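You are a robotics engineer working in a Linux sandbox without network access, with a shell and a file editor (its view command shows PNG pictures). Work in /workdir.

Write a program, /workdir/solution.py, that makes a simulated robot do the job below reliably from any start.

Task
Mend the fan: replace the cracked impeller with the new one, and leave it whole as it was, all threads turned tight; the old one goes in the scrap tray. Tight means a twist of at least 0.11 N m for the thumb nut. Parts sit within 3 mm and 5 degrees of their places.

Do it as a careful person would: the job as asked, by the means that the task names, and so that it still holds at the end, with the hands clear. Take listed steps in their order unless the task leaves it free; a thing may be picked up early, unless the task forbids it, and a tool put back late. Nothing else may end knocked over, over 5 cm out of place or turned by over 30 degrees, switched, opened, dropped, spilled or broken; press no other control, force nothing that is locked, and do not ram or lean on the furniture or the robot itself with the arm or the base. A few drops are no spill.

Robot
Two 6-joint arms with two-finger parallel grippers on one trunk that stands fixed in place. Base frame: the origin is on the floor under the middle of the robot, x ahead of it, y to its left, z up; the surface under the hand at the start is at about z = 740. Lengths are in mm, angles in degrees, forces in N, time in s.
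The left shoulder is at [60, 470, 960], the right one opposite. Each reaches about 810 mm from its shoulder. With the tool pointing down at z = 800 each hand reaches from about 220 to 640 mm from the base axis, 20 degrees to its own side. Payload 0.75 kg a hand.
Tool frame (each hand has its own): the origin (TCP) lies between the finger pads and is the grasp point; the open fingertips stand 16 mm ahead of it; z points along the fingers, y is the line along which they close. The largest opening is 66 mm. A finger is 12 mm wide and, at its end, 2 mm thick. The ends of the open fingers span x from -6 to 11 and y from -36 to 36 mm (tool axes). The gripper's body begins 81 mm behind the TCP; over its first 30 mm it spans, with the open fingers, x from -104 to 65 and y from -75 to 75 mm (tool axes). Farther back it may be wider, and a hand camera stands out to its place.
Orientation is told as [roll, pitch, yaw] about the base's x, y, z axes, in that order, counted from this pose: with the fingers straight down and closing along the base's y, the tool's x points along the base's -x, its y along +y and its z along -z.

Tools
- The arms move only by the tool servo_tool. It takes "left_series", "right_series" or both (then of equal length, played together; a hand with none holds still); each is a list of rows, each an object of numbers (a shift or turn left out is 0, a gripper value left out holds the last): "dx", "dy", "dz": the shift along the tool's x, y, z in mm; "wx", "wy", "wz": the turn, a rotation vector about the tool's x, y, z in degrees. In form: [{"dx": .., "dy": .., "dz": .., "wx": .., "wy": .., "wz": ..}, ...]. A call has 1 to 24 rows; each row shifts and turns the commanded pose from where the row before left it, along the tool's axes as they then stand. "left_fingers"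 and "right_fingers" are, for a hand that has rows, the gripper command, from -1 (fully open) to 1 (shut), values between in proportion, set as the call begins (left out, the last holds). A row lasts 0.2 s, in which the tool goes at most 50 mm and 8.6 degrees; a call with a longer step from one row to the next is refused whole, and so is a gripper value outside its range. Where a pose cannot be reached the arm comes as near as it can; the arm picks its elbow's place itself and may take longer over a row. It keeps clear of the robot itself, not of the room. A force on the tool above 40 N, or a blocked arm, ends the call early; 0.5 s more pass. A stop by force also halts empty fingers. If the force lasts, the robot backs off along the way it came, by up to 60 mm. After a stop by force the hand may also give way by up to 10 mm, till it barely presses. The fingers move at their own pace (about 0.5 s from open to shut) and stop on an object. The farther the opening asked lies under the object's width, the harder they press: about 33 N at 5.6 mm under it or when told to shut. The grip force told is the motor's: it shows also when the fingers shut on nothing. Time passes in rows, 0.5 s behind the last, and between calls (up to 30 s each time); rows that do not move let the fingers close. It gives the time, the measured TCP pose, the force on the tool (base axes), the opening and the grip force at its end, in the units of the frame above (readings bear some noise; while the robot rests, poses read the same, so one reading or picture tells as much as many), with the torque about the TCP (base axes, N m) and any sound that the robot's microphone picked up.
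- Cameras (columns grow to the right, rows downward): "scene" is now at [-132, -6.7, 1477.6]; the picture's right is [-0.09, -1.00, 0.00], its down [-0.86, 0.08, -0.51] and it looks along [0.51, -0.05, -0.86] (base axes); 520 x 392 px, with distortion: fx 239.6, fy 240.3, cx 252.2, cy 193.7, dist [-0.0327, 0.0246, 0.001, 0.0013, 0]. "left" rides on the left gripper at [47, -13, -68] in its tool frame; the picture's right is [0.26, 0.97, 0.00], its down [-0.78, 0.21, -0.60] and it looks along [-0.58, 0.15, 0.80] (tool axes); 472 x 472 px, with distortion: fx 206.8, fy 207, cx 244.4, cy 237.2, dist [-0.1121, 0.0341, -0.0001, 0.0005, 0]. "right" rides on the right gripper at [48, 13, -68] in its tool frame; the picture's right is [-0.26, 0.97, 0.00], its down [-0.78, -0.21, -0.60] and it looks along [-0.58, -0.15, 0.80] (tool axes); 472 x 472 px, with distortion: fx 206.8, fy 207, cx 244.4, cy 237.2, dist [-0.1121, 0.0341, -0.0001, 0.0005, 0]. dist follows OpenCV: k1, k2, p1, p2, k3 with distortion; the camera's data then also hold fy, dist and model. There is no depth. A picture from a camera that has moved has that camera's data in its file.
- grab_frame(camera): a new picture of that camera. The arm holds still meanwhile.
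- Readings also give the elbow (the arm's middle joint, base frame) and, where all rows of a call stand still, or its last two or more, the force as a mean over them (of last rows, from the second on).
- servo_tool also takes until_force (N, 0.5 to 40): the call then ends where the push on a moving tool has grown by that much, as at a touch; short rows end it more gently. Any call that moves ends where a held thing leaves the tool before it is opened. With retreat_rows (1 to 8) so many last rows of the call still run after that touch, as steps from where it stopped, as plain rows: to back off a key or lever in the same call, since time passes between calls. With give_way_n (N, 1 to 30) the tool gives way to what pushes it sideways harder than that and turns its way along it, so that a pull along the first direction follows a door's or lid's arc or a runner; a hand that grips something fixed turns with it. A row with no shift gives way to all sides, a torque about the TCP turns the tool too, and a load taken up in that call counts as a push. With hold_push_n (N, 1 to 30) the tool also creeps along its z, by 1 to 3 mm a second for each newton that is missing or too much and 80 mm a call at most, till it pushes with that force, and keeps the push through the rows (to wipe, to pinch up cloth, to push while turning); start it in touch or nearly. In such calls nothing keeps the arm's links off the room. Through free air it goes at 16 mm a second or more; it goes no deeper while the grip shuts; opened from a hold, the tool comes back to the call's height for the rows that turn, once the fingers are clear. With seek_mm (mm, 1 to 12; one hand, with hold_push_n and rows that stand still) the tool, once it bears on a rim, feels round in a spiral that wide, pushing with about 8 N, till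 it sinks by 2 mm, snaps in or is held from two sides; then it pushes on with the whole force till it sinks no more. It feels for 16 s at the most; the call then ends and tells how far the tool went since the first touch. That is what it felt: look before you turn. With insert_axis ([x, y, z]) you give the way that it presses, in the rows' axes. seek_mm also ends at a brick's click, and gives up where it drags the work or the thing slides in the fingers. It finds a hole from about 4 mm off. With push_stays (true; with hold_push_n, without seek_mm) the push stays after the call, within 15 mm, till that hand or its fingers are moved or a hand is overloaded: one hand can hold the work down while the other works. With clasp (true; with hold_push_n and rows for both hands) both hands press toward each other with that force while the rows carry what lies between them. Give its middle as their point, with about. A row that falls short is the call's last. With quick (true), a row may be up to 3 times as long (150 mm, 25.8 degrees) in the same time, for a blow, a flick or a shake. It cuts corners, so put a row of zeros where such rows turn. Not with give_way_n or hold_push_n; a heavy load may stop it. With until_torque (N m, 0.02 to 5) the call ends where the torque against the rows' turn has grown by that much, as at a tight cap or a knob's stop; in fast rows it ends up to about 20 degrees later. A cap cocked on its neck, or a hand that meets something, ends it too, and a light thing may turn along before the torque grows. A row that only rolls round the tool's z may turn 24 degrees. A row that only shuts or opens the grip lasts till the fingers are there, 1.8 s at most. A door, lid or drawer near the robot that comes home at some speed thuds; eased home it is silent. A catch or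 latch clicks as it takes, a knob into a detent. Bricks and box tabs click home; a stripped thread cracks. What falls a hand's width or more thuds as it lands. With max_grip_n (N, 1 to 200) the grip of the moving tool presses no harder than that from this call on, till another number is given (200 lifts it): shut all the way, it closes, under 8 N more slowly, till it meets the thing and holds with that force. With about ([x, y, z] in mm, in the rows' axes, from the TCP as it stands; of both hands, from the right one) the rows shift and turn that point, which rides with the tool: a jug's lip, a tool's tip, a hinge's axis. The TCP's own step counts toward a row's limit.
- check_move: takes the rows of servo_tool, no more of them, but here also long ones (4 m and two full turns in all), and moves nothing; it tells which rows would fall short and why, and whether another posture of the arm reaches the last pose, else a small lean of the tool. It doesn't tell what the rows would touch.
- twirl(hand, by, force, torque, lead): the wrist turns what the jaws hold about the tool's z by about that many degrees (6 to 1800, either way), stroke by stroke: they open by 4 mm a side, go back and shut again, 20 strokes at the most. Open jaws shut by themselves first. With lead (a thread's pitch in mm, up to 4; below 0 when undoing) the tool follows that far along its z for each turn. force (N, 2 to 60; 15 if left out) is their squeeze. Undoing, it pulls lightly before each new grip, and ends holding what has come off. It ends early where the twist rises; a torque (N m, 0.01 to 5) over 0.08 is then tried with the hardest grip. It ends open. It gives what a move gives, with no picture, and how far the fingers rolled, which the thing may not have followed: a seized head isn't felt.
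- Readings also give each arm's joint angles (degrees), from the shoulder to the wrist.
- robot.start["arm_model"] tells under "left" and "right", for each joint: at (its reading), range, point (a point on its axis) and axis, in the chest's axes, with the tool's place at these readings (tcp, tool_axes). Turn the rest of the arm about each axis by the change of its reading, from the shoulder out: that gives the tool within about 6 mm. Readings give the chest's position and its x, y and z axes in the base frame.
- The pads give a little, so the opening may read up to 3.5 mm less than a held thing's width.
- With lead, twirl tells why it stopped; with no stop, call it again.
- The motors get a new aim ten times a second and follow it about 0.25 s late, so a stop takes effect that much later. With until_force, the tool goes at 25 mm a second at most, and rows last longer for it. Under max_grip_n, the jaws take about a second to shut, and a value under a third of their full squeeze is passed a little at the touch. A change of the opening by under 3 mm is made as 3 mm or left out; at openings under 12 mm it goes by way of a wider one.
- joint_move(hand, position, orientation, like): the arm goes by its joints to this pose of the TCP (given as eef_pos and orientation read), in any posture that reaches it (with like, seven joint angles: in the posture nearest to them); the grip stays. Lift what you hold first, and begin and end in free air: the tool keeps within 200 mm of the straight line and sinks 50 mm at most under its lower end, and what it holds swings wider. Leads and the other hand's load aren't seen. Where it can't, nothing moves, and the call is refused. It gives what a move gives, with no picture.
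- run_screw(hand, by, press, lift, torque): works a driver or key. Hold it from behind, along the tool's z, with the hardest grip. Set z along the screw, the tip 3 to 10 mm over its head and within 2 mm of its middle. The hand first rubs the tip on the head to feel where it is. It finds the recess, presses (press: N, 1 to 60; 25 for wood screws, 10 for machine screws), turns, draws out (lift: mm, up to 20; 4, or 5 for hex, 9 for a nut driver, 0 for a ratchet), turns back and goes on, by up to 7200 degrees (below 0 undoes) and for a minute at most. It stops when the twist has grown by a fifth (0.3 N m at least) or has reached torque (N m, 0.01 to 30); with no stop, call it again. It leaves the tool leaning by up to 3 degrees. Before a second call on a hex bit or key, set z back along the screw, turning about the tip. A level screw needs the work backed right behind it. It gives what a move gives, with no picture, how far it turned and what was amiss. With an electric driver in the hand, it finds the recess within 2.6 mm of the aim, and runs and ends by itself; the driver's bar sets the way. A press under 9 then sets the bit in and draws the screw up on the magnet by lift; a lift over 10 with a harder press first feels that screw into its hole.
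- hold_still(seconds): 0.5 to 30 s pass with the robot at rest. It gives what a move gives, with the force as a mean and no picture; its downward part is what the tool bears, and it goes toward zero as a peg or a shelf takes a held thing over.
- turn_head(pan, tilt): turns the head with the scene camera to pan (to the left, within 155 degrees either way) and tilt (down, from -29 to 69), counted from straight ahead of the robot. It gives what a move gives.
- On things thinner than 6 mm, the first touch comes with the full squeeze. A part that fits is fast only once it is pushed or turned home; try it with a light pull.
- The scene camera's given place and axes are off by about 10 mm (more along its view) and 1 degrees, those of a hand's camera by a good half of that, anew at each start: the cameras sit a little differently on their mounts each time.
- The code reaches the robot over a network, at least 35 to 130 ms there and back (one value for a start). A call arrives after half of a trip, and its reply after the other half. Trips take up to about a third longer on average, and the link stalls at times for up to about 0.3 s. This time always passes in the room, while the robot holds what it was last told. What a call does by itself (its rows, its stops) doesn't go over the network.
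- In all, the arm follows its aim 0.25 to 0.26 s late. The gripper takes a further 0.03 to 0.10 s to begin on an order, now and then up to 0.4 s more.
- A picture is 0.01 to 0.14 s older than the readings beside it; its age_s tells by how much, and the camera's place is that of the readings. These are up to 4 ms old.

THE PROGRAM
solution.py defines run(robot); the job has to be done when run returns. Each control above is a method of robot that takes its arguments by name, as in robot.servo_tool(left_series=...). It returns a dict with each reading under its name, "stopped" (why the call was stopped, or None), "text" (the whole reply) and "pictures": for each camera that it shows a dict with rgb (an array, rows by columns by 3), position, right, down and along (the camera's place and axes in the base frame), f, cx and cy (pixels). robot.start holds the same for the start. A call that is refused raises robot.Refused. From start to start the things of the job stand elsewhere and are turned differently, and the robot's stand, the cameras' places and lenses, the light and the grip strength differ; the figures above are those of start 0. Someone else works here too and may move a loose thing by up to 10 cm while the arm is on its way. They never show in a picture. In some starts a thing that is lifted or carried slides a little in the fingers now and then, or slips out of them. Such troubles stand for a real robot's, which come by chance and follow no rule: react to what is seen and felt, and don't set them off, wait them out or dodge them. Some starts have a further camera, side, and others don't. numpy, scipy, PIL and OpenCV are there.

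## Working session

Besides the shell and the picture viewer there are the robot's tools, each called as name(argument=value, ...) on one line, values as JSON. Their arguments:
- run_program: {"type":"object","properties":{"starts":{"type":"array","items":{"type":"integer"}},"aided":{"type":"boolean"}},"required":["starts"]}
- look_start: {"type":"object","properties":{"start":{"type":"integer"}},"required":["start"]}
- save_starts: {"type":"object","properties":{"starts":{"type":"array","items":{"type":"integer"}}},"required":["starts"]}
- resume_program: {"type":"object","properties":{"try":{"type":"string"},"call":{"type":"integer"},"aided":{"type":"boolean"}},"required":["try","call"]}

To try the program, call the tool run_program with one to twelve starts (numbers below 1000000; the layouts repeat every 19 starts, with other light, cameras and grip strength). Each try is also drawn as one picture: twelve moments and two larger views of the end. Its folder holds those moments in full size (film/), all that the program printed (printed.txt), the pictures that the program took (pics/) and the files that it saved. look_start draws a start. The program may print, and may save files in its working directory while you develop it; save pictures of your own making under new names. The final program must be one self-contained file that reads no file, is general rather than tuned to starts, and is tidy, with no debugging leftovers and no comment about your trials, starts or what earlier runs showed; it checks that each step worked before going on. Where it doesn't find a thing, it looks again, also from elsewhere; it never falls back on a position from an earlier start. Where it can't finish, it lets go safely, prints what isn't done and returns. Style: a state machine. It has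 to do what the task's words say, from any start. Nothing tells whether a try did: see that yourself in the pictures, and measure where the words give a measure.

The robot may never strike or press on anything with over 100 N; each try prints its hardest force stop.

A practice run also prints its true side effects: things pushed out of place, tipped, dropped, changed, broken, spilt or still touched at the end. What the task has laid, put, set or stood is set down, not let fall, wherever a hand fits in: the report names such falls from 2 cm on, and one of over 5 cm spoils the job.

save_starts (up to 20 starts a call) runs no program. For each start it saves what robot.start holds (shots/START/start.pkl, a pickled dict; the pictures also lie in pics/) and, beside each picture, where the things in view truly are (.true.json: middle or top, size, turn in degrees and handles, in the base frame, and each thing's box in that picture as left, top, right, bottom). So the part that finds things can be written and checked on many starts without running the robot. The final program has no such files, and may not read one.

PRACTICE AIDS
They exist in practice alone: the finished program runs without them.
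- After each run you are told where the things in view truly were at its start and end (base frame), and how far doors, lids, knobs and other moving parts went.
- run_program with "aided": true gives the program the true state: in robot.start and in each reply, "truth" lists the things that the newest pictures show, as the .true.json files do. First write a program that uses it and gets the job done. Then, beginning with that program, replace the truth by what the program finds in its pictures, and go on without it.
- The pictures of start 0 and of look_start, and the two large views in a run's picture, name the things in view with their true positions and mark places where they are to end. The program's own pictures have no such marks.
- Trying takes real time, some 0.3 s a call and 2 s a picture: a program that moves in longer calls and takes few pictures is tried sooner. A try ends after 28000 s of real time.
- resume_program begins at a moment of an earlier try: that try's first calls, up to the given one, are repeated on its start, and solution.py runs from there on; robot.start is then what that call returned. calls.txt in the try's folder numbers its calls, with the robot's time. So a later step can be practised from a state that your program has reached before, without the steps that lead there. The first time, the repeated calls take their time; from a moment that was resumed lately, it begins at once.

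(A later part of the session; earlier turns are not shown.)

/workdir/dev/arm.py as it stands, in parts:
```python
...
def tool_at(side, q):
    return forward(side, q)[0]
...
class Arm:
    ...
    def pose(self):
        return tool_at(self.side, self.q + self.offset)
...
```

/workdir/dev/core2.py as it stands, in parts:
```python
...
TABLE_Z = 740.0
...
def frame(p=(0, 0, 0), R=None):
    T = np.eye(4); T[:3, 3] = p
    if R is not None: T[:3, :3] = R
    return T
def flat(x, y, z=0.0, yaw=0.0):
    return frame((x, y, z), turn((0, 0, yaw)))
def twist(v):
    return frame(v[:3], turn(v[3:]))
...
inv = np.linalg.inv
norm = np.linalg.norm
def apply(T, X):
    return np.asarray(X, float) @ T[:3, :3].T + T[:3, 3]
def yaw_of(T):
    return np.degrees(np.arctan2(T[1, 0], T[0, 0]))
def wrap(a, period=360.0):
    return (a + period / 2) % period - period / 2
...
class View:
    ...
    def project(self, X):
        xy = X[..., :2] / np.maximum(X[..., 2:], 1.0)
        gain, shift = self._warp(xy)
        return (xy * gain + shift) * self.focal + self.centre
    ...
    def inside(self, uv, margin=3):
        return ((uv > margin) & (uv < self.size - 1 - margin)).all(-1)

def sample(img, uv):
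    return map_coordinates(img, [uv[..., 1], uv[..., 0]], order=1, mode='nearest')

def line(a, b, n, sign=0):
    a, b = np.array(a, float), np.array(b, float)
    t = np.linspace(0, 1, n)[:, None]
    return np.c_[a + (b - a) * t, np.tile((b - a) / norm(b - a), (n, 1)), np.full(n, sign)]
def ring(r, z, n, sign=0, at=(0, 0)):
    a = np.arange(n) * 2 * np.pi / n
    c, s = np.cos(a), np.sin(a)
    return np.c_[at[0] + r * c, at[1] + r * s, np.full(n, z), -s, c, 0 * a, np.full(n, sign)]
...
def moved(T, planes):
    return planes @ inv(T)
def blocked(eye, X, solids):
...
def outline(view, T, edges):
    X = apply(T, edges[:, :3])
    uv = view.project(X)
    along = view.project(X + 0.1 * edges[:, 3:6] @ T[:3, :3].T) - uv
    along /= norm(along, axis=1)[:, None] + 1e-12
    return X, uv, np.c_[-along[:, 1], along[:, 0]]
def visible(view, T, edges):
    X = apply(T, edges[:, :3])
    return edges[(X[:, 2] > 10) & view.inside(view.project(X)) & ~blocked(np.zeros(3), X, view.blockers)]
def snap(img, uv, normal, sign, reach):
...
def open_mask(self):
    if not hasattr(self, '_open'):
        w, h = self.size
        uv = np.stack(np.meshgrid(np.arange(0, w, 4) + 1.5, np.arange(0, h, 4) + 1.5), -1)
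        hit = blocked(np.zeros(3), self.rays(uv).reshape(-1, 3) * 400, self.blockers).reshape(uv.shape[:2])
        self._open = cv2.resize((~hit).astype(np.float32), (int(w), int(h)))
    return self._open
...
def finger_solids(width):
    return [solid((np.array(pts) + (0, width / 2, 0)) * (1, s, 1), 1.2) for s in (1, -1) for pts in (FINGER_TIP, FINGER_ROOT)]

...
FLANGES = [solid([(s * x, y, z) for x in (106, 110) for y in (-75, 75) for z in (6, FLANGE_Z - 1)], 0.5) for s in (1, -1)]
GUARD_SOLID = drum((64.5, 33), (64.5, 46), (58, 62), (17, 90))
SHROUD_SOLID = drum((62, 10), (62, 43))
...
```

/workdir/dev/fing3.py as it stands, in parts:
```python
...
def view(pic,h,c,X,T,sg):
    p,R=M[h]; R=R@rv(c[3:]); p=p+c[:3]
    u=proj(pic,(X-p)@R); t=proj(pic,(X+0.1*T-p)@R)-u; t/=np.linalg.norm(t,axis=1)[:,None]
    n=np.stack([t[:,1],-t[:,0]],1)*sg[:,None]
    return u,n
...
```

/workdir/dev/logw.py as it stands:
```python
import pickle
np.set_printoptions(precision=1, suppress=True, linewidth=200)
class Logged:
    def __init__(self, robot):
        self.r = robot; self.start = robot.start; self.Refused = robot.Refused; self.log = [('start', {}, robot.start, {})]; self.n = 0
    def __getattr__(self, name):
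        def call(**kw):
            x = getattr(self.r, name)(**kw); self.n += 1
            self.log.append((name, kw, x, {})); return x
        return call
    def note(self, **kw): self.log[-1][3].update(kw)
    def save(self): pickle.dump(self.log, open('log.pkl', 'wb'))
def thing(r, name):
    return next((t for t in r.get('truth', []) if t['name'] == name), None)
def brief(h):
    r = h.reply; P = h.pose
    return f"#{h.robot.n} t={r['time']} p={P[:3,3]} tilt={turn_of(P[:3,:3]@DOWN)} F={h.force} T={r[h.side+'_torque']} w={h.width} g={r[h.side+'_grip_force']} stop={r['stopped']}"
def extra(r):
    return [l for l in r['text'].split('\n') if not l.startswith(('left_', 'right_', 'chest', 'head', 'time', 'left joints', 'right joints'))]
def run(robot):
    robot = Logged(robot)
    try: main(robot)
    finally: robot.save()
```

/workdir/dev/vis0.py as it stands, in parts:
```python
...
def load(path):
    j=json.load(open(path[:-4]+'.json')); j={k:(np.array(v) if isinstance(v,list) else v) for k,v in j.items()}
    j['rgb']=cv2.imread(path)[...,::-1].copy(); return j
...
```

View /tmp/m.png

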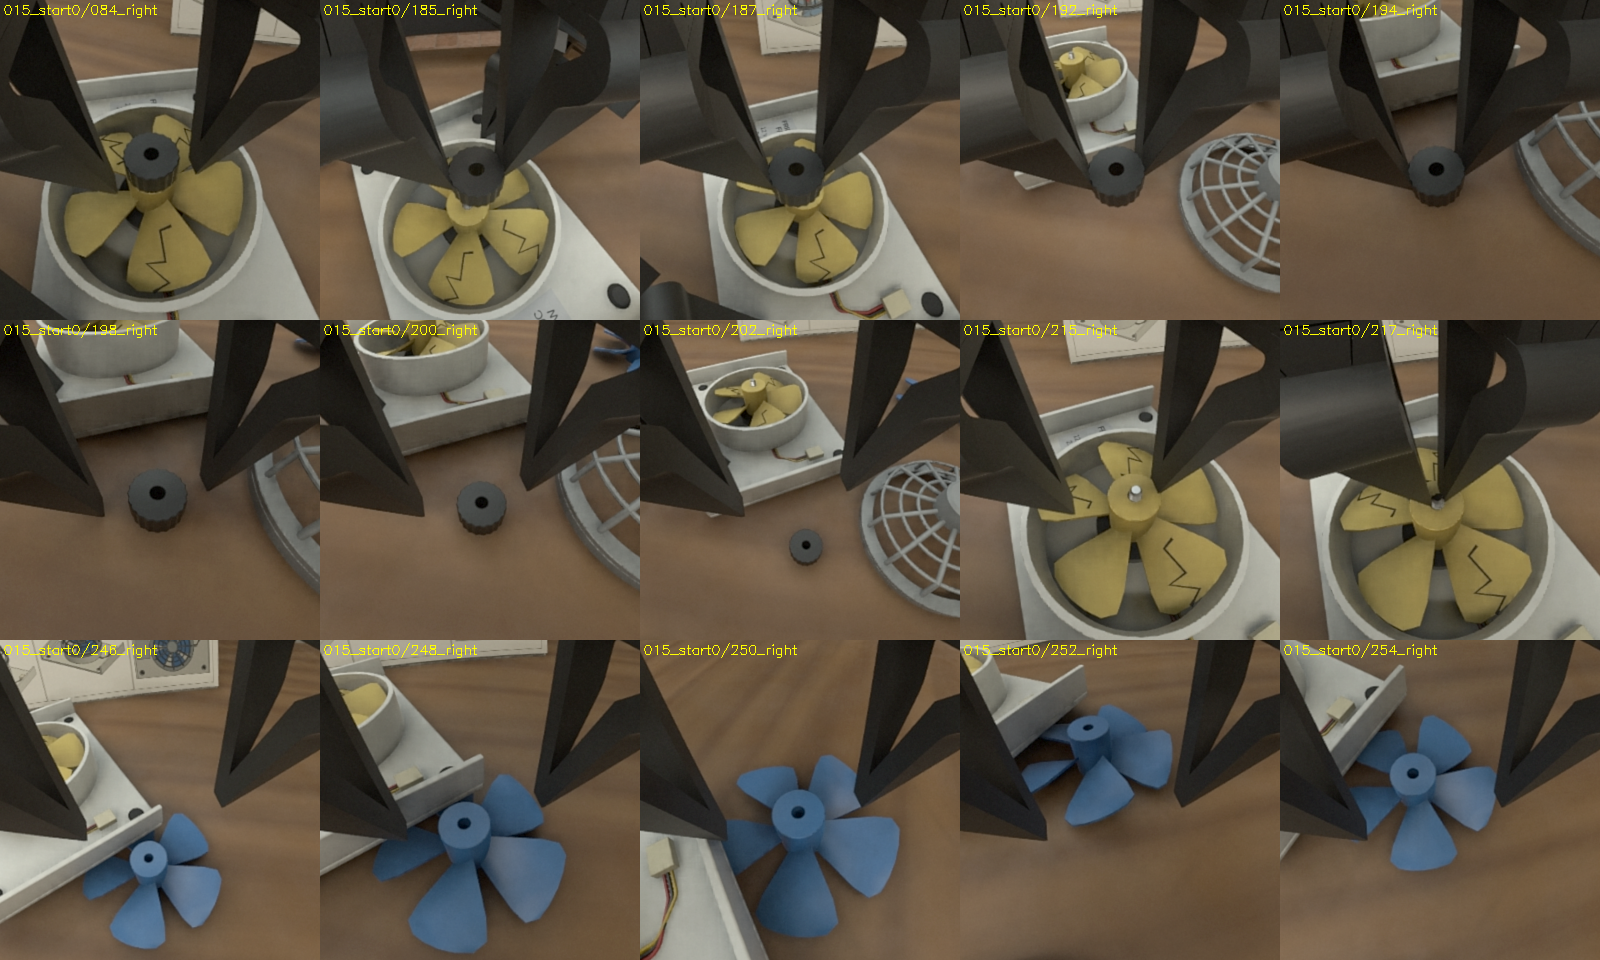

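```bash
cd /workdir/dev; cat > r1.py <<'E'
exec(open('core2.py').read()); exec(open('arm.py').read()); exec(open('logw.py').read())
np.set_printoptions(precision=2)
L=pickle.load(open('../runs/011_start0/log.pkl','rb'))
V=[]
t=thing(L[0][2],'fan housing'); H=flat(*t['centre'][:2],740,t['yaw'])
for i,(name,kw,r,nt) in enumerate(L):
    if 'cam' in nt:
        v=View(r['pictures']['right']); v.blockers=[moved(inv(nt['mount']),s) for s in finger_solids(nt['width'])]; v.T=inv(nt['cam'])@H; V.append(v)
def ringfit(V,r,z,sign,ch,part=None,reaches=(3,2,1.5,1.5),fixz=False):
    x=np.array([r,z],float)
    for reach in reaches:
        A=[];b=[]
        for v in V:
            eye=inv(v.T)[:3,3]
            e=ring(x[0],x[1],60,sign); d=(e[:,:2]@eye[:2])/x[0]-x[0]
            keep={None:d<1e9,'near':d>5,'far':d<-5}[part]
            e=visible(v,v.T,e[keep])
            if not len(e): continue
            X,uv,n=outline(v,v.T,e); off,s=snap(ch(v.rgb),uv,n,e[:,6],reach)
            J=np.stack([((v.project(apply(v.T,e[:,:3]+dd*.01))-uv)*n).sum(1)/.01 for dd in (e[:,:3]*[1,1,0]/x[0],np.array([0,0,1.]))],1)
            A.append(J[s>1.5]);b.append(off[s>1.5])
        A=np.vstack(A);b=np.concatenate(b); d=np.zeros(2)
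        for k in range(8):
            w=1/(1+((b-A@d)/.5)**2)**2; d=np.linalg.solve(A.T@(A*w[:,None])+np.diag([1e-3,1e6 if fixz else 1e-3]),A.T@(w*b))
        x+=d
    return x,round((abs(b-A@d)<.6).mean(),2),len(b)
B=lambda i:i[...,2]; R=lambda i:i[...,0]; G=lambda i:i[...,1]
if __name__=='__main__':
    print('shroud out far',ringfit(V,61,44,-1,B,'far')); print('shroud out near',ringfit(V,61,44,-1,B,'near'))
    print('shroud in',ringfit(V,58,44,1,B)); print('shroud in near',ringfit(V,58,44,1,B,'near'));print('shroud in far',ringfit(V,58,44,1,B,'far'))
    print('nut far',ringfit(V,12,64,1,R,'far')); print('nut near',ringfit(V,12,64,-1,G,'near')); print('nut hole',ringfit(V,3,64,1,G)); print('nut bottom',ringfit(V,12,50,1,R,'near'))
    out=[]
    for v in (V[1],V[4],V[6]):
        s=4; im=cv2.resize(np.asarray(v.pic['rgb'])[...,::-1],None,fx=s,fy=s,interpolation=cv2.INTER_CUBIC); im=(255*(im/255.)**.7).astype(np.uint8)
        for r,z in ((61,44),(58,44),(12,64),(3,64),(12,50)):
            for u in v.project(apply(v.T,ring(r,z,24)[:,:3])): cv2.circle(im,tuple(((u+.5)*s-.5).round().astype(int)),1,(0,0,255),-1)
        c=(v.project(apply(v.T,(0,0,50)))*s).astype(int); out.append(im[c[1]-300:c[1]+220,c[0]-260:c[0]+260][::-1,::-1])
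    cv2.imwrite('/tmp/m.png',np.hstack(out))
E
python3 r1.py; python3 - <<'E'
import pickle,json,glob
for s in range(19):
    T=json.load(open(glob.glob(f'/workdir/shots/{s}/pics/*scene.true.json')[0]))
    T=T if isinstance(T,list) else T.get('truth',T.get('things'))
    print([(t['name'][:3],t.get('size'),t.get('tilt')) for t in T if t['name'] in('new impeller','thumb nut','fan guard','fan housing')]) if s%4==0 else 0
E
```

```text
shroud out far (array([63.5 , 40.79]), np.float64(0.41), 71)
shroud out near (array([58.47, 41.65]), np.float64(0.88), 40)
shroud in (array([59.97, 45.29]), np.float64(0.48), 156)
shroud in near (array([55.47, 42.59]), np.float64(0.88), 41)
shroud in far (array([55.55, 41.8 ]), np.float64(0.66), 309)
nut far (array([12.73, 66.04]), np.float64(0.49), 221)
nut near (array([11.14, 65.65]), np.float64(0.64), 152)
nut hole (array([ 3.  , 66.59]), np.float64(0.56), 395)
nut bottom (array([12.12, 52.65]), np.float64(0.6), 171)
[('fan', [220.0, 150.0, 56.0], 0), ('new', [101.0, 104.0, 32.0], 0), ('thu', [25.0, 25.0, 14.0], 0), ('fan', [127.0, 127.0, 56.0], 0)]
[('fan', [220.0, 150.0, 56.0], 0), ('new', [101.0, 104.0, 32.0], 0), ('fan', [127.0, 127.0, 56.0], 0)]
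[('fan', [220.0, 150.0, 56.0], 0), ('new', [101.0, 104.0, 32.0], 0), ('thu', [25.0, 25.0, 14.0], 0), ('fan', [127.0, 127.0, 56.0], 0)]
[('fan', [220.0, 150.0, 56.0], 0), ('new', [101.0, 104.0, 32.0], 0), ('thu', [25.0, 25.0, 14.0], 0), ('fan', [127.0, 127.0, 56.0], 0)]
[('fan', [220.0, 150.0, 56.0], 0), ('new', [101.0, 104.0, 32.0], 0), ('thu', [25.0, 25.0, 14.0], 0), ('fan', [127.0, 127.0, 56.0], 0)]
```

View /tmp/m.png

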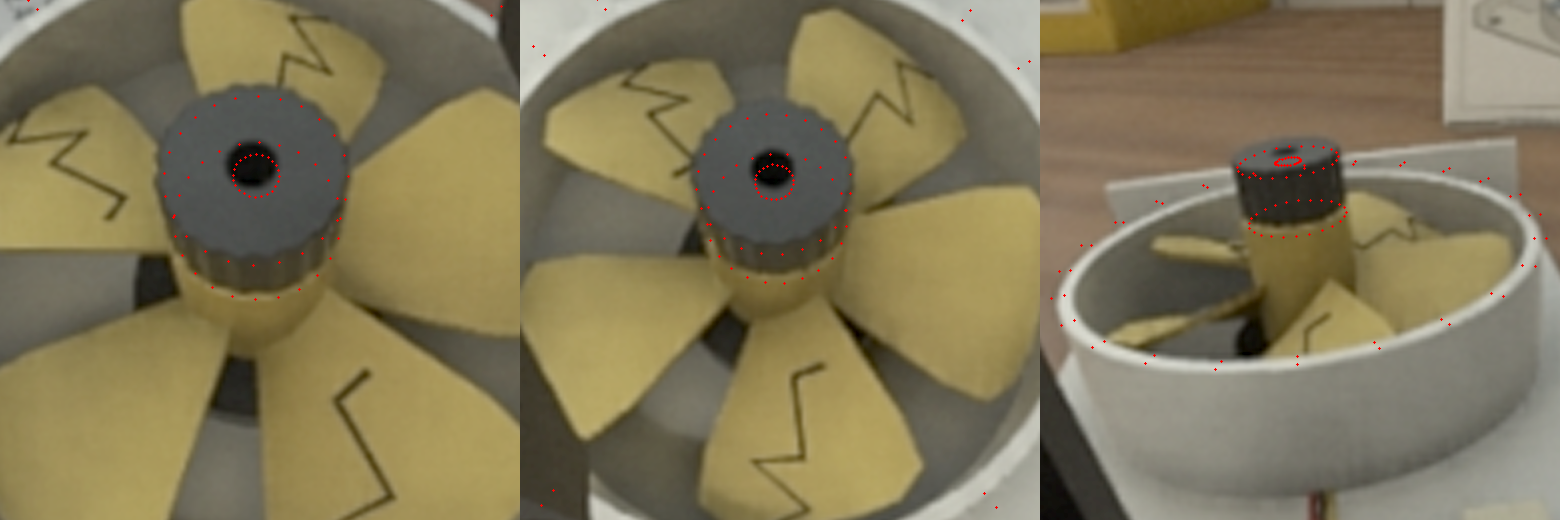

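```bash
cd /workdir/dev; cat > r2.py <<'E'
exec(open('core2.py').read()); exec(open('arm.py').read()); exec(open('logw.py').read())
np.set_printoptions(precision=2)
import sys
V=[]
def add(run,idx,kind):
    L=pickle.load(open(f'../runs/{run}/log.pkl','rb')); t=thing(L[0][2],'fan housing'); H=flat(*t['centre'][:2],740,t['yaw'])
    for i,(name,kw,r,nt) in enumerate(L):
        if name=='grab_frame' and ('cam' in nt or 'obj' in nt) and idx(i):
            v=View(r['pictures'][kw['camera']]); v.blockers=[moved(inv(nt['mount']),s) for s in finger_solids(nt['width'])]
            v.T=inv(nt['cam'])@H if 'cam' in nt else inv(tool_at(nt['side'],nt['q']+nt['offset'])@nt['mount'])@nt['obj']
            v.T=v.T@frame((0,0,2.2)); v.kind=kind; v.name=f'{run}:{i}'; V.append(v)
add('011_start0',lambda i:True,'open'); add('015_start0',lambda i:i<30,'closed'); add('015_start0',lambda i:30<i<75,'open')
P=dict(dotz=8.3,dotr=7,dotx=92,doty=60,plate=8,low=5.8,fl=29.4,flin=106.1,half=75,flout=110,shi=55.5,sho=58.5,shz=39.7,nutr=12.2,hole=3,nutz=64,knobr=16,knobz=87,rimr=63.5,rimz=43.5)
FIX=dict(nutz=1e4,half=30,flout=30)
def model(P,eye,kind):
    p=type('P',(),P); e=[ring(p.dotr,p.dotz,14,1,(sx*p.dotx,sy*p.doty)) for sx in(1,-1) for sy in (1,-1)]
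    for s in (1,-1):
        e.append(line((s*100,s*p.half,p.low if s*eye[1]>75 else p.plate),(-s*100,s*p.half,p.low if s*eye[1]>75 else p.plate),30,-1))
        e.append(line((s*p.flout,-s*72,p.fl),(s*p.flout,s*72,p.fl),20,-1)); e.append(line((s*p.flin,-s*72,p.fl),(s*p.flin,s*72,p.fl),12,1))
    e=np.vstack(e); n0=len(e)
    if kind=='open': x=[ring(p.shi,p.shz,60,1),ring(p.hole,p.nutz,16,1)]
    else: x=[ring(p.knobr,p.knobz,30,-1),ring(p.rimr,p.rimz,40,0)]
    return np.vstack([e,*x]),n0
keys=list(P); nP=len(keys)
for reach in (3,2,1.5,1.5):
    rowsA=[];rowsb=[];info=[]
    for k,v in enumerate(V):
        eye=inv(v.T)[:3,3]; e,n0=model(P,eye,v.kind)
        sol=FLANGES+[SHROUD_SOLID]+([GUARD_SOLID] if v.kind=='closed' else [])
        sol=[moved(frame((0,0,-2.2)),s) for s in sol]
        keep=np.ones(len(e),bool); keep[:n0]=~blocked(eye,e[:n0,:3],sol)
        X,uv,n=outline(v,v.T,e); keep&=(X[:,2]>10)&v.inside(uv)&~blocked(np.zeros(3),X,v.blockers)
        off,s=snap(v.rgb[...,2],uv,n,e[:,6],reach); keep&=s>2
        A=np.zeros((len(e),nP+6*len(V)))
        for j,key in enumerate(keys):
            A[:,j]=((v.project(apply(v.T,model({**P,key:P[key]+.01},eye,v.kind)[0][:,:3]))-uv)*n).sum(1)/.01
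        for j in range(6): A[:,nP+6*k+j]=((v.project(apply(v.T@twist(np.eye(6)[j]*.01),e[:,:3]))-uv)*n).sum(1)/.01
        rowsA.append(A[keep]);rowsb.append(off[keep])
    A=np.vstack(rowsA);b=np.concatenate(rowsb); d=np.zeros(A.shape[1])
    reg=np.diag([FIX.get(k,.02) for k in keys]+[.01]*(6*len(V)))
    for it in range(8):
        w=1/(1+((b-A@d)/max(.4,reach/4))**2)**2; N=A.T@(A*w[:,None])+reg; d=np.linalg.solve(N,A.T@(w*b))
    for j,key in enumerate(keys): P[key]+=d[j]
    for k,v in enumerate(V): v.T=v.T@twist(d[nP+6*k:nP+6*k+6])
sd=.3*np.sqrt(np.diag(inv(N)))
print({k:(round(float(P[k]),2),round(float(sd[j]),2)) for j,k in enumerate(keys)},(abs(b-A@d)<.5).mean(),len(V))
pickle.dump([(v.name,v.T) for v in V],open('/tmp/ba.pkl','wb'))
exec(open('r1.py').read().split('def ringfit')[1].split('if __name__')[0].join(['def ringfit','']))
O=[v for v in V if v.kind=='open']
print('sho near',ringfit(O,58.5,39.7,-1,B,'near'),'nut far',ringfit(O,12.2,64,1,R,'far'),'near',ringfit(O,12,64,-1,G,'near'),'bottom',ringfit(O,12,50,1,R,'near'))
out=[]
for v in [v for v in V if v.kind=='closed']:
    s=2.5; im=cv2.resize(np.asarray(v.pic['rgb'])[...,::-1],None,fx=s,fy=s,interpolation=cv2.INTER_CUBIC); im=(255*(im/255.)**.7).astype(np.uint8)
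    for u in v.project(apply(v.T,model(P,inv(v.T)[:3,3],v.kind)[0][:,:3])): cv2.circle(im,tuple(((u+.5)*s-.5).round().astype(int)),1,(0,0,255),-1)
    c=(v.project(apply(v.T,(0,0,50)))*s).astype(int); out.append(im[c[1]-260:c[1]+240,c[0]-260:c[0]+260][::-1,::-1])
cv2.imwrite('/tmp/m.png',np.hstack(out))
E
python3 r2.py
```

```text
{'dotz': (8.67, 0.09), 'dotr': (7.09, 0.02), 'dotx': (92.23, 0.05), 'doty': (60.16, 0.04), 'plate': (6.83, 0.1), 'low': (5.8, 2.12), 'fl': (29.7, 0.07), 'flin': (106.27, 0.05), 'half': (74.97, 0.04), 'flout': (110.02, 0.05), 'shi': (55.52, 0.03), 'sho': (58.5, 2.12), 'shz': (39.79, 0.05), 'nutr': (12.2, 2.12), 'hole': (3.31, 0.02), 'nutz': (64.0, 0.0), 'knobr': (16.02, 0.04), 'knobz': (86.55, 0.25), 'rimr': (63.81, 0.09), 'rimz': (43.2, 0.23)} 0.9349220898258478 13
sho near (array([58.6 , 39.23]), np.float64(0.98), 40) nut far (array([12.59, 63.47]), np.float64(0.88), 305) near (array([11.64, 63.21]), np.float64(0.93), 229) bottom (array([12.38, 50.22]), np.float64(0.9), 242)
```

View /tmp/m.png

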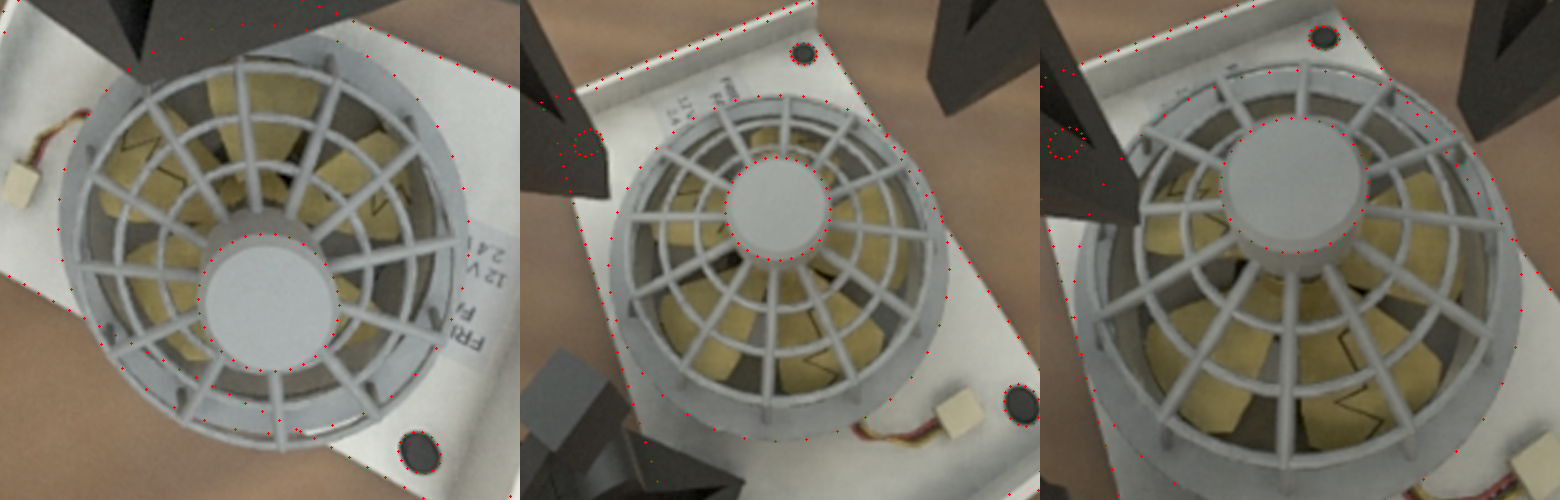

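```bash
cd /workdir/dev; cat >> r2.py <<'E'
C=[v for v in V if v.kind=='closed']
print('knob top near',ringfit(C,15,89,-1,B,'near',fixz=True),'far',ringfit(C,15,89,-1,B,'far',fixz=True),'all',ringfit(C,15,89,-1,B,reaches=(1.5,1.5,1.2)))
for r,z in ((15,89),(16,87.5)): print(ringfit(C,r,z,-1,B,'near',reaches=(1.2,1.2)),ringfit(C,r,z,-1,B,'far',reaches=(1.2,1.2)))
v=C[2]; out=[]
for z in (73,66,58):
    xs=np.arange(-70,70,.27); X=np.stack([*np.meshgrid(xs,xs),np.full((len(xs),len(xs)),z)],-1); uv=v.project(apply(v.T,X)).astype(np.float32)
    im=cv2.remap(np.asarray(v.pic['rgb'])[...,::-1],uv[...,0],uv[...,1],cv2.INTER_CUBIC)
    for r in (20,30,40,50,60):
        for p in ring(r,0,72): cv2.circle(im,tuple(((p[:2]+70)/.27).round().astype(int)),1,(0,0,255),-1)
    out.append(im)
cv2.imwrite('/tmp/m.png',np.hstack(out))
E
python3 r2.py | tail -3; cat ortho.py; python3 - <<'E'
import pickle
L=pickle.load(open('/workdir/runs/003_start3/log.pkl','rb'))
print([(x[0],x[1].get('camera')) for x in L])
E
```

```text
knob top near (array([14.12, 89.  ]), np.float64(0.97), 70) far (array([15.2, 89. ]), np.float64(0.48), 94) all (array([14.31, 89.75]), np.float64(0.69), 177)
(array([14.14, 89.01]), np.float64(0.97), 69) (array([16.08, 86.05]), np.float64(0.74), 95)
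(array([16.1 , 86.87]), np.float64(0.89), 66) (array([16.21, 85.66]), np.float64(0.78), 99)
exec(open('core.py').read()); exec(open('logw.py').read())
def ortho(pic,z=740,x0=100,x1=900,y0=-750,y1=750,res=3.0):
    v=View(pic); xs=np.arange(x1,x0,-res); ys=np.arange(y1,y0,-res)
    P=np.stack([*np.meshgrid(xs,ys,indexing='ij'),np.full((len(xs),len(ys)),z)],-1)
    uv=v.project(apply(inv(v.pose),P)).astype(np.float32)
    im=cv2.remap(pic['rgb'][...,::-1].copy(),uv[...,0],uv[...,1],cv2.INTER_LINEAR)
    im=(255*(im/255)**.7).astype(np.uint8)
    for x in range(200,900,100): cv2.line(im,(0,int((x1-x)/res)),(8,int((x1-x)/res)),(0,255,255)); cv2.putText(im,str(x),(10,int((x1-x)/res)+4),0,.3,(0,255,255))
    for y in range(-600,700,200): cv2.putText(im,'|'+str(y),(int((y1-y)/res),10),0,.3,(0,255,255))
    return im
if __name__=='__main__':
    ims=[ortho(pickle.load(open(f'../shots/{s}/start.pkl','rb'))['pictures']['scene']) for s in (0,1,4,5,6,7,10,12,13,14,16,18)]
    cv2.imwrite('/tmp/a.png',np.vstack([np.hstack(ims[i:i+3]) for i in range(0,12,3)]))
    L=pickle.load(open('../runs/003_start0/log.pkl','rb'))
    from vis0 import load
    for pic,pts in ((L[3]['pic'],[(355,50),(226,0)]),(load('../shots/0/pics/000_scene.png'),[(100,231),(350,207)])):
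        v=View(pic); d=v.rays(np.array(pts,float))@v.pose[:3,:3].T
        for z in (780,810,833): print(z,(v.pose[:3,3]+d*((z-v.pose[2,3])/d[:,2])[:,None]).round().tolist())Traceback (most recent call last):
  File "<stdin>", line 3, in <module>
KeyError: 0
```

View /tmp/m.png

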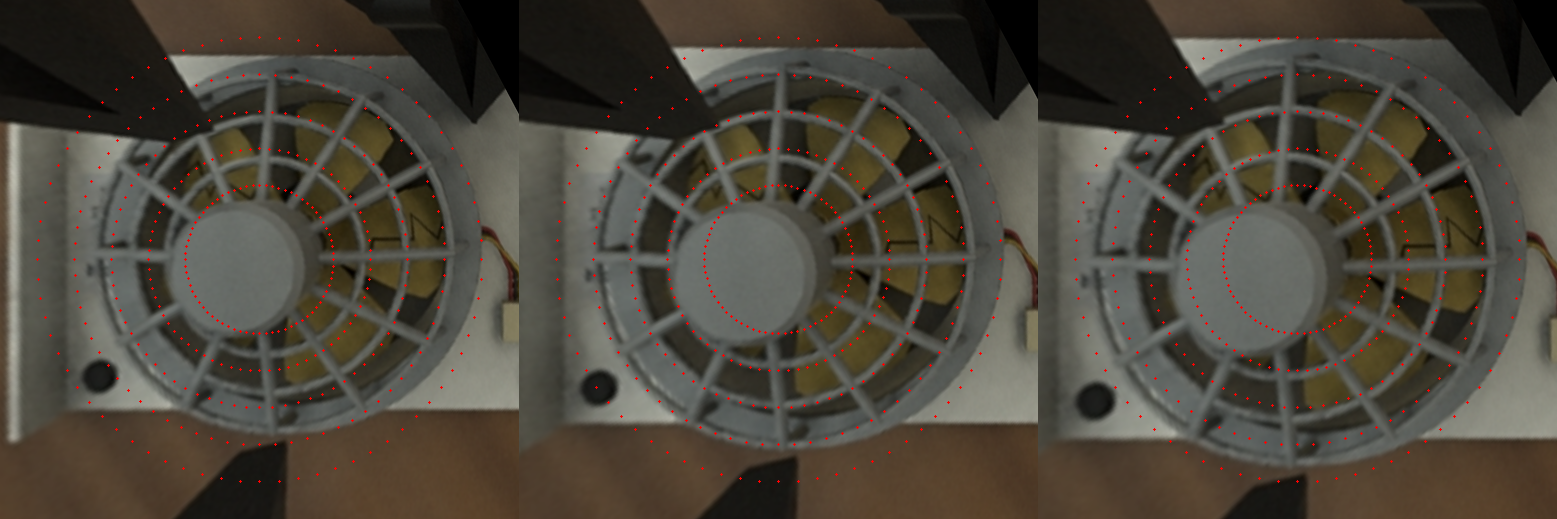

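```bash
cd /workdir/dev; cat > top.py <<'E'
ZONE = (215.0, 790.0, -620.0, 600.0)
class TopView:
    """A picture laid flat on a level plane, with maps of what is not table."""
    def __init__(self, view, cam, height, zone=ZONE, cell=3.0):
        self.cell = cell
        self.xy = np.stack(np.meshgrid(np.arange(zone[0], zone[1], cell), np.arange(zone[2], zone[3], cell), indexing='ij'), -1)
        X = apply(inv(cam), np.dstack([self.xy, np.full(self.xy.shape[:2], TABLE_Z + height)]))
        uv = view.project(X)
        self.seen = view.inside(uv) & (X[..., 2] > 0.5 * norm(X, axis=-1))
        if view.blockers:
            self.seen &= sample(view.open_mask(), uv) > 0.9
        rgb = np.log(cv2.remap(view.rgb, uv.astype(np.float32), None, cv2.INTER_LINEAR) + 6)
        cool, green, light = rgb[..., 2] - rgb[..., 0], rgb[..., 1] - rgb[..., 0], rgb[..., 0]
        self.maps = {}
        if self.seen.sum() < 50:
            self.seen[:] = False
            return
        wood = self.seen & (cool < np.percentile(cool[self.seen], 50))
        cool, green, light = (c - np.median(c[wood]) for c in (cool, green, light))
        self.raw = cool, green, light
        ramp = lambda v, a, b: np.clip((v - a) / (b - a), 0, 1)
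        grey = ramp(cool, 0.2, 0.4) * ramp(cool, 1.15, 0.95)
        self.maps = dict(grey=grey * ramp(light, -0.9, -0.6), blue=ramp(cool, 0.95, 1.2), dark=grey * ramp(light, -0.1, -0.35),
                         yellow=ramp(green - 0.45 * cool, 0.1, 0.18) * ramp(cool, 0.35, 0.2))
    def best(self, colour, half, band, yaws=(0.0,), near=None):
        """Place and score of the box or disc that the colour fills best while leaving a band around it empty."""
        top = (0.0, None)
        if not self.seen.any():
            return top
        n = int((norm(half) + band) / self.cell) + 1
        cells = np.stack(np.meshgrid(*[np.arange(-n, n + 1) * self.cell] * 2, indexing='ij'), -1)
        blur = lambda img, kernel: cv2.filter2D(img.astype(np.float32), -1, (kernel / kernel.sum()).astype(np.float32), borderType=cv2.BORDER_CONSTANT)
        for yaw in yaws:
            gap = Footprint(flat(0, 0, 0, yaw), half).gap(cells)
            inner, outer = gap < 0, (gap > self.cell) & (gap < band)
            seen = blur(self.seen, inner)
            filled = self.maps[colour] * self.seen
            score = blur(filled, inner) / np.maximum(seen, 0.6) - blur(filled, outer) / np.maximum(blur(self.seen, outer), 0.3)
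            if near is not None:
                score[norm(self.xy - near[0][:2], axis=-1) > near[1]] = 0
            k = np.unravel_index(score.argmax(), score.shape)
            if score[k] > top[0]:
                top = (float(score[k]), flat(*self.xy[k], TABLE_Z, yaw))
        return top
class Footprint:
    """A box (two half sides) or a disc (one radius) on the table."""
    def __init__(self, pose, half):
        self.pose, self.half = pose, np.array(half, float)
    def gap(self, xy):
        local = (np.asarray(xy)[..., :2] - self.pose[:2, 3]) @ self.pose[:2, :2]
        if len(self.half) == 1:
            return norm(local, axis=-1) - self.half[0]
        d = abs(local) - self.half
        return norm(np.maximum(d, 0), axis=-1) + np.minimum(d.max(-1), 0)
E
cat > s1.py <<'E'
for f in ('core2','arm','top','logw'): exec(open(f+'.py').read())
import time,json,glob
ims=[]
for s in range(12):
    L=pickle.load(open(f'../runs/003_start{s}/log.pkl','rb'))
    e=[x for x in L if 'pic' in x and np.asarray(x['pic']['rgb']).shape[1]==520][0]
    st=pickle.load(open(f'../shots/{s}/start.pkl','rb'))
    T=json.load(open(glob.glob(f'/workdir/shots/{s}/pics/*scene.true.json')[0])); T=T if isinstance(T,list) else T.get('truth',T.get('things'))
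    tr={t['name']:t for t in T}
    v=View(e['pic']); t0=time.time(); top=TopView(v,v.pose,15)
    out=[]
    for name,args in (('fan housing',('grey',(110,75),25,np.arange(0,180,4))),('scrap tray',('grey',(80,80),25,np.arange(0,90,5))),('new impeller',('blue',(48,),20))):
        sc,P=top.best(*args)
        if name=='fan housing': top.maps['grey']=top.maps['grey']*(Footprint(P,(110,75)).gap(top.xy)>10)
        if name in tr: out.append(f"{sc:.2f} {P[:2,3]-tr[name]['centre'][:2]} {wrap(yaw_of(P)-tr[name]['yaw'],180 if name[0]=='f' else 90):.0f}")
    print(s,*out,sep=' | ')
    top=TopView(v,v.pose,15)
    im=np.dstack([top.maps['blue']+top.maps['grey']*.6,top.maps['grey']*.6+top.maps['yellow'],top.maps['grey']*.6+top.maps['yellow']+top.maps['dark']*.4])
    ims.append((np.clip(im,0,1)*255).astype(np.uint8)[::-1,::-1])
print(time.time()-t0)
cv2.imwrite('/tmp/m.png',np.vstack([np.hstack(ims[i:i+3]) for i in range(0,12,3)]))
E
python3 s1.py
```

```text
0 | 0.71 [335.   1.] 82 | 0.83 [24. 11.] 1 | 0.72 [22. -9.] -43
1 | 0.83 [3. 1.] -1 | 0.97 [17.  4.] -1 | 0.71 [-8. 12.] -33
2 | 0.83 [-8. -8.] -1 | 0.54 [-18.  -7.] -45
3 | 0.76 [-9. 12.] -1 | 0.90 [0. 8.] 2 | 0.72 [-13.   9.] 4
4 | 0.68 [5. 3.] -1 | 0.85 [23. 15.] 1 | 0.68 [7. 4.] -16
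5 | 0.66 [-3. -4.] -1 | 0.80 [24.  4.] -2 | 0.71 [ -2. -14.] -31
6 | 0.68 [-1.  4.] 0 | 0.87 [13.  9.] -2 | 0.69 [ 3. -1.] 18
7 | 0.67 [ 2. -5.] 0 | 0.76 [22.  7.] -2 | 0.72 [ 1. -7.] 13
8 | 0.83 [326.  93.] 13 | 0.90 [20.  8.] 0 | 0.65 [14. -2.] 15
9 | 0.69 [-12.  12.] -2 | 0.87 [ 4. 16.] 2 | 0.68 [-9.  7.] -3
10 | 0.70 [-18.  12.] 1 | 0.63 [-27.   6.] -38
11 | 0.74 [ 4. -8.] -1 | 0.70 [  3. -13.] -4
0.7994692325592041
```

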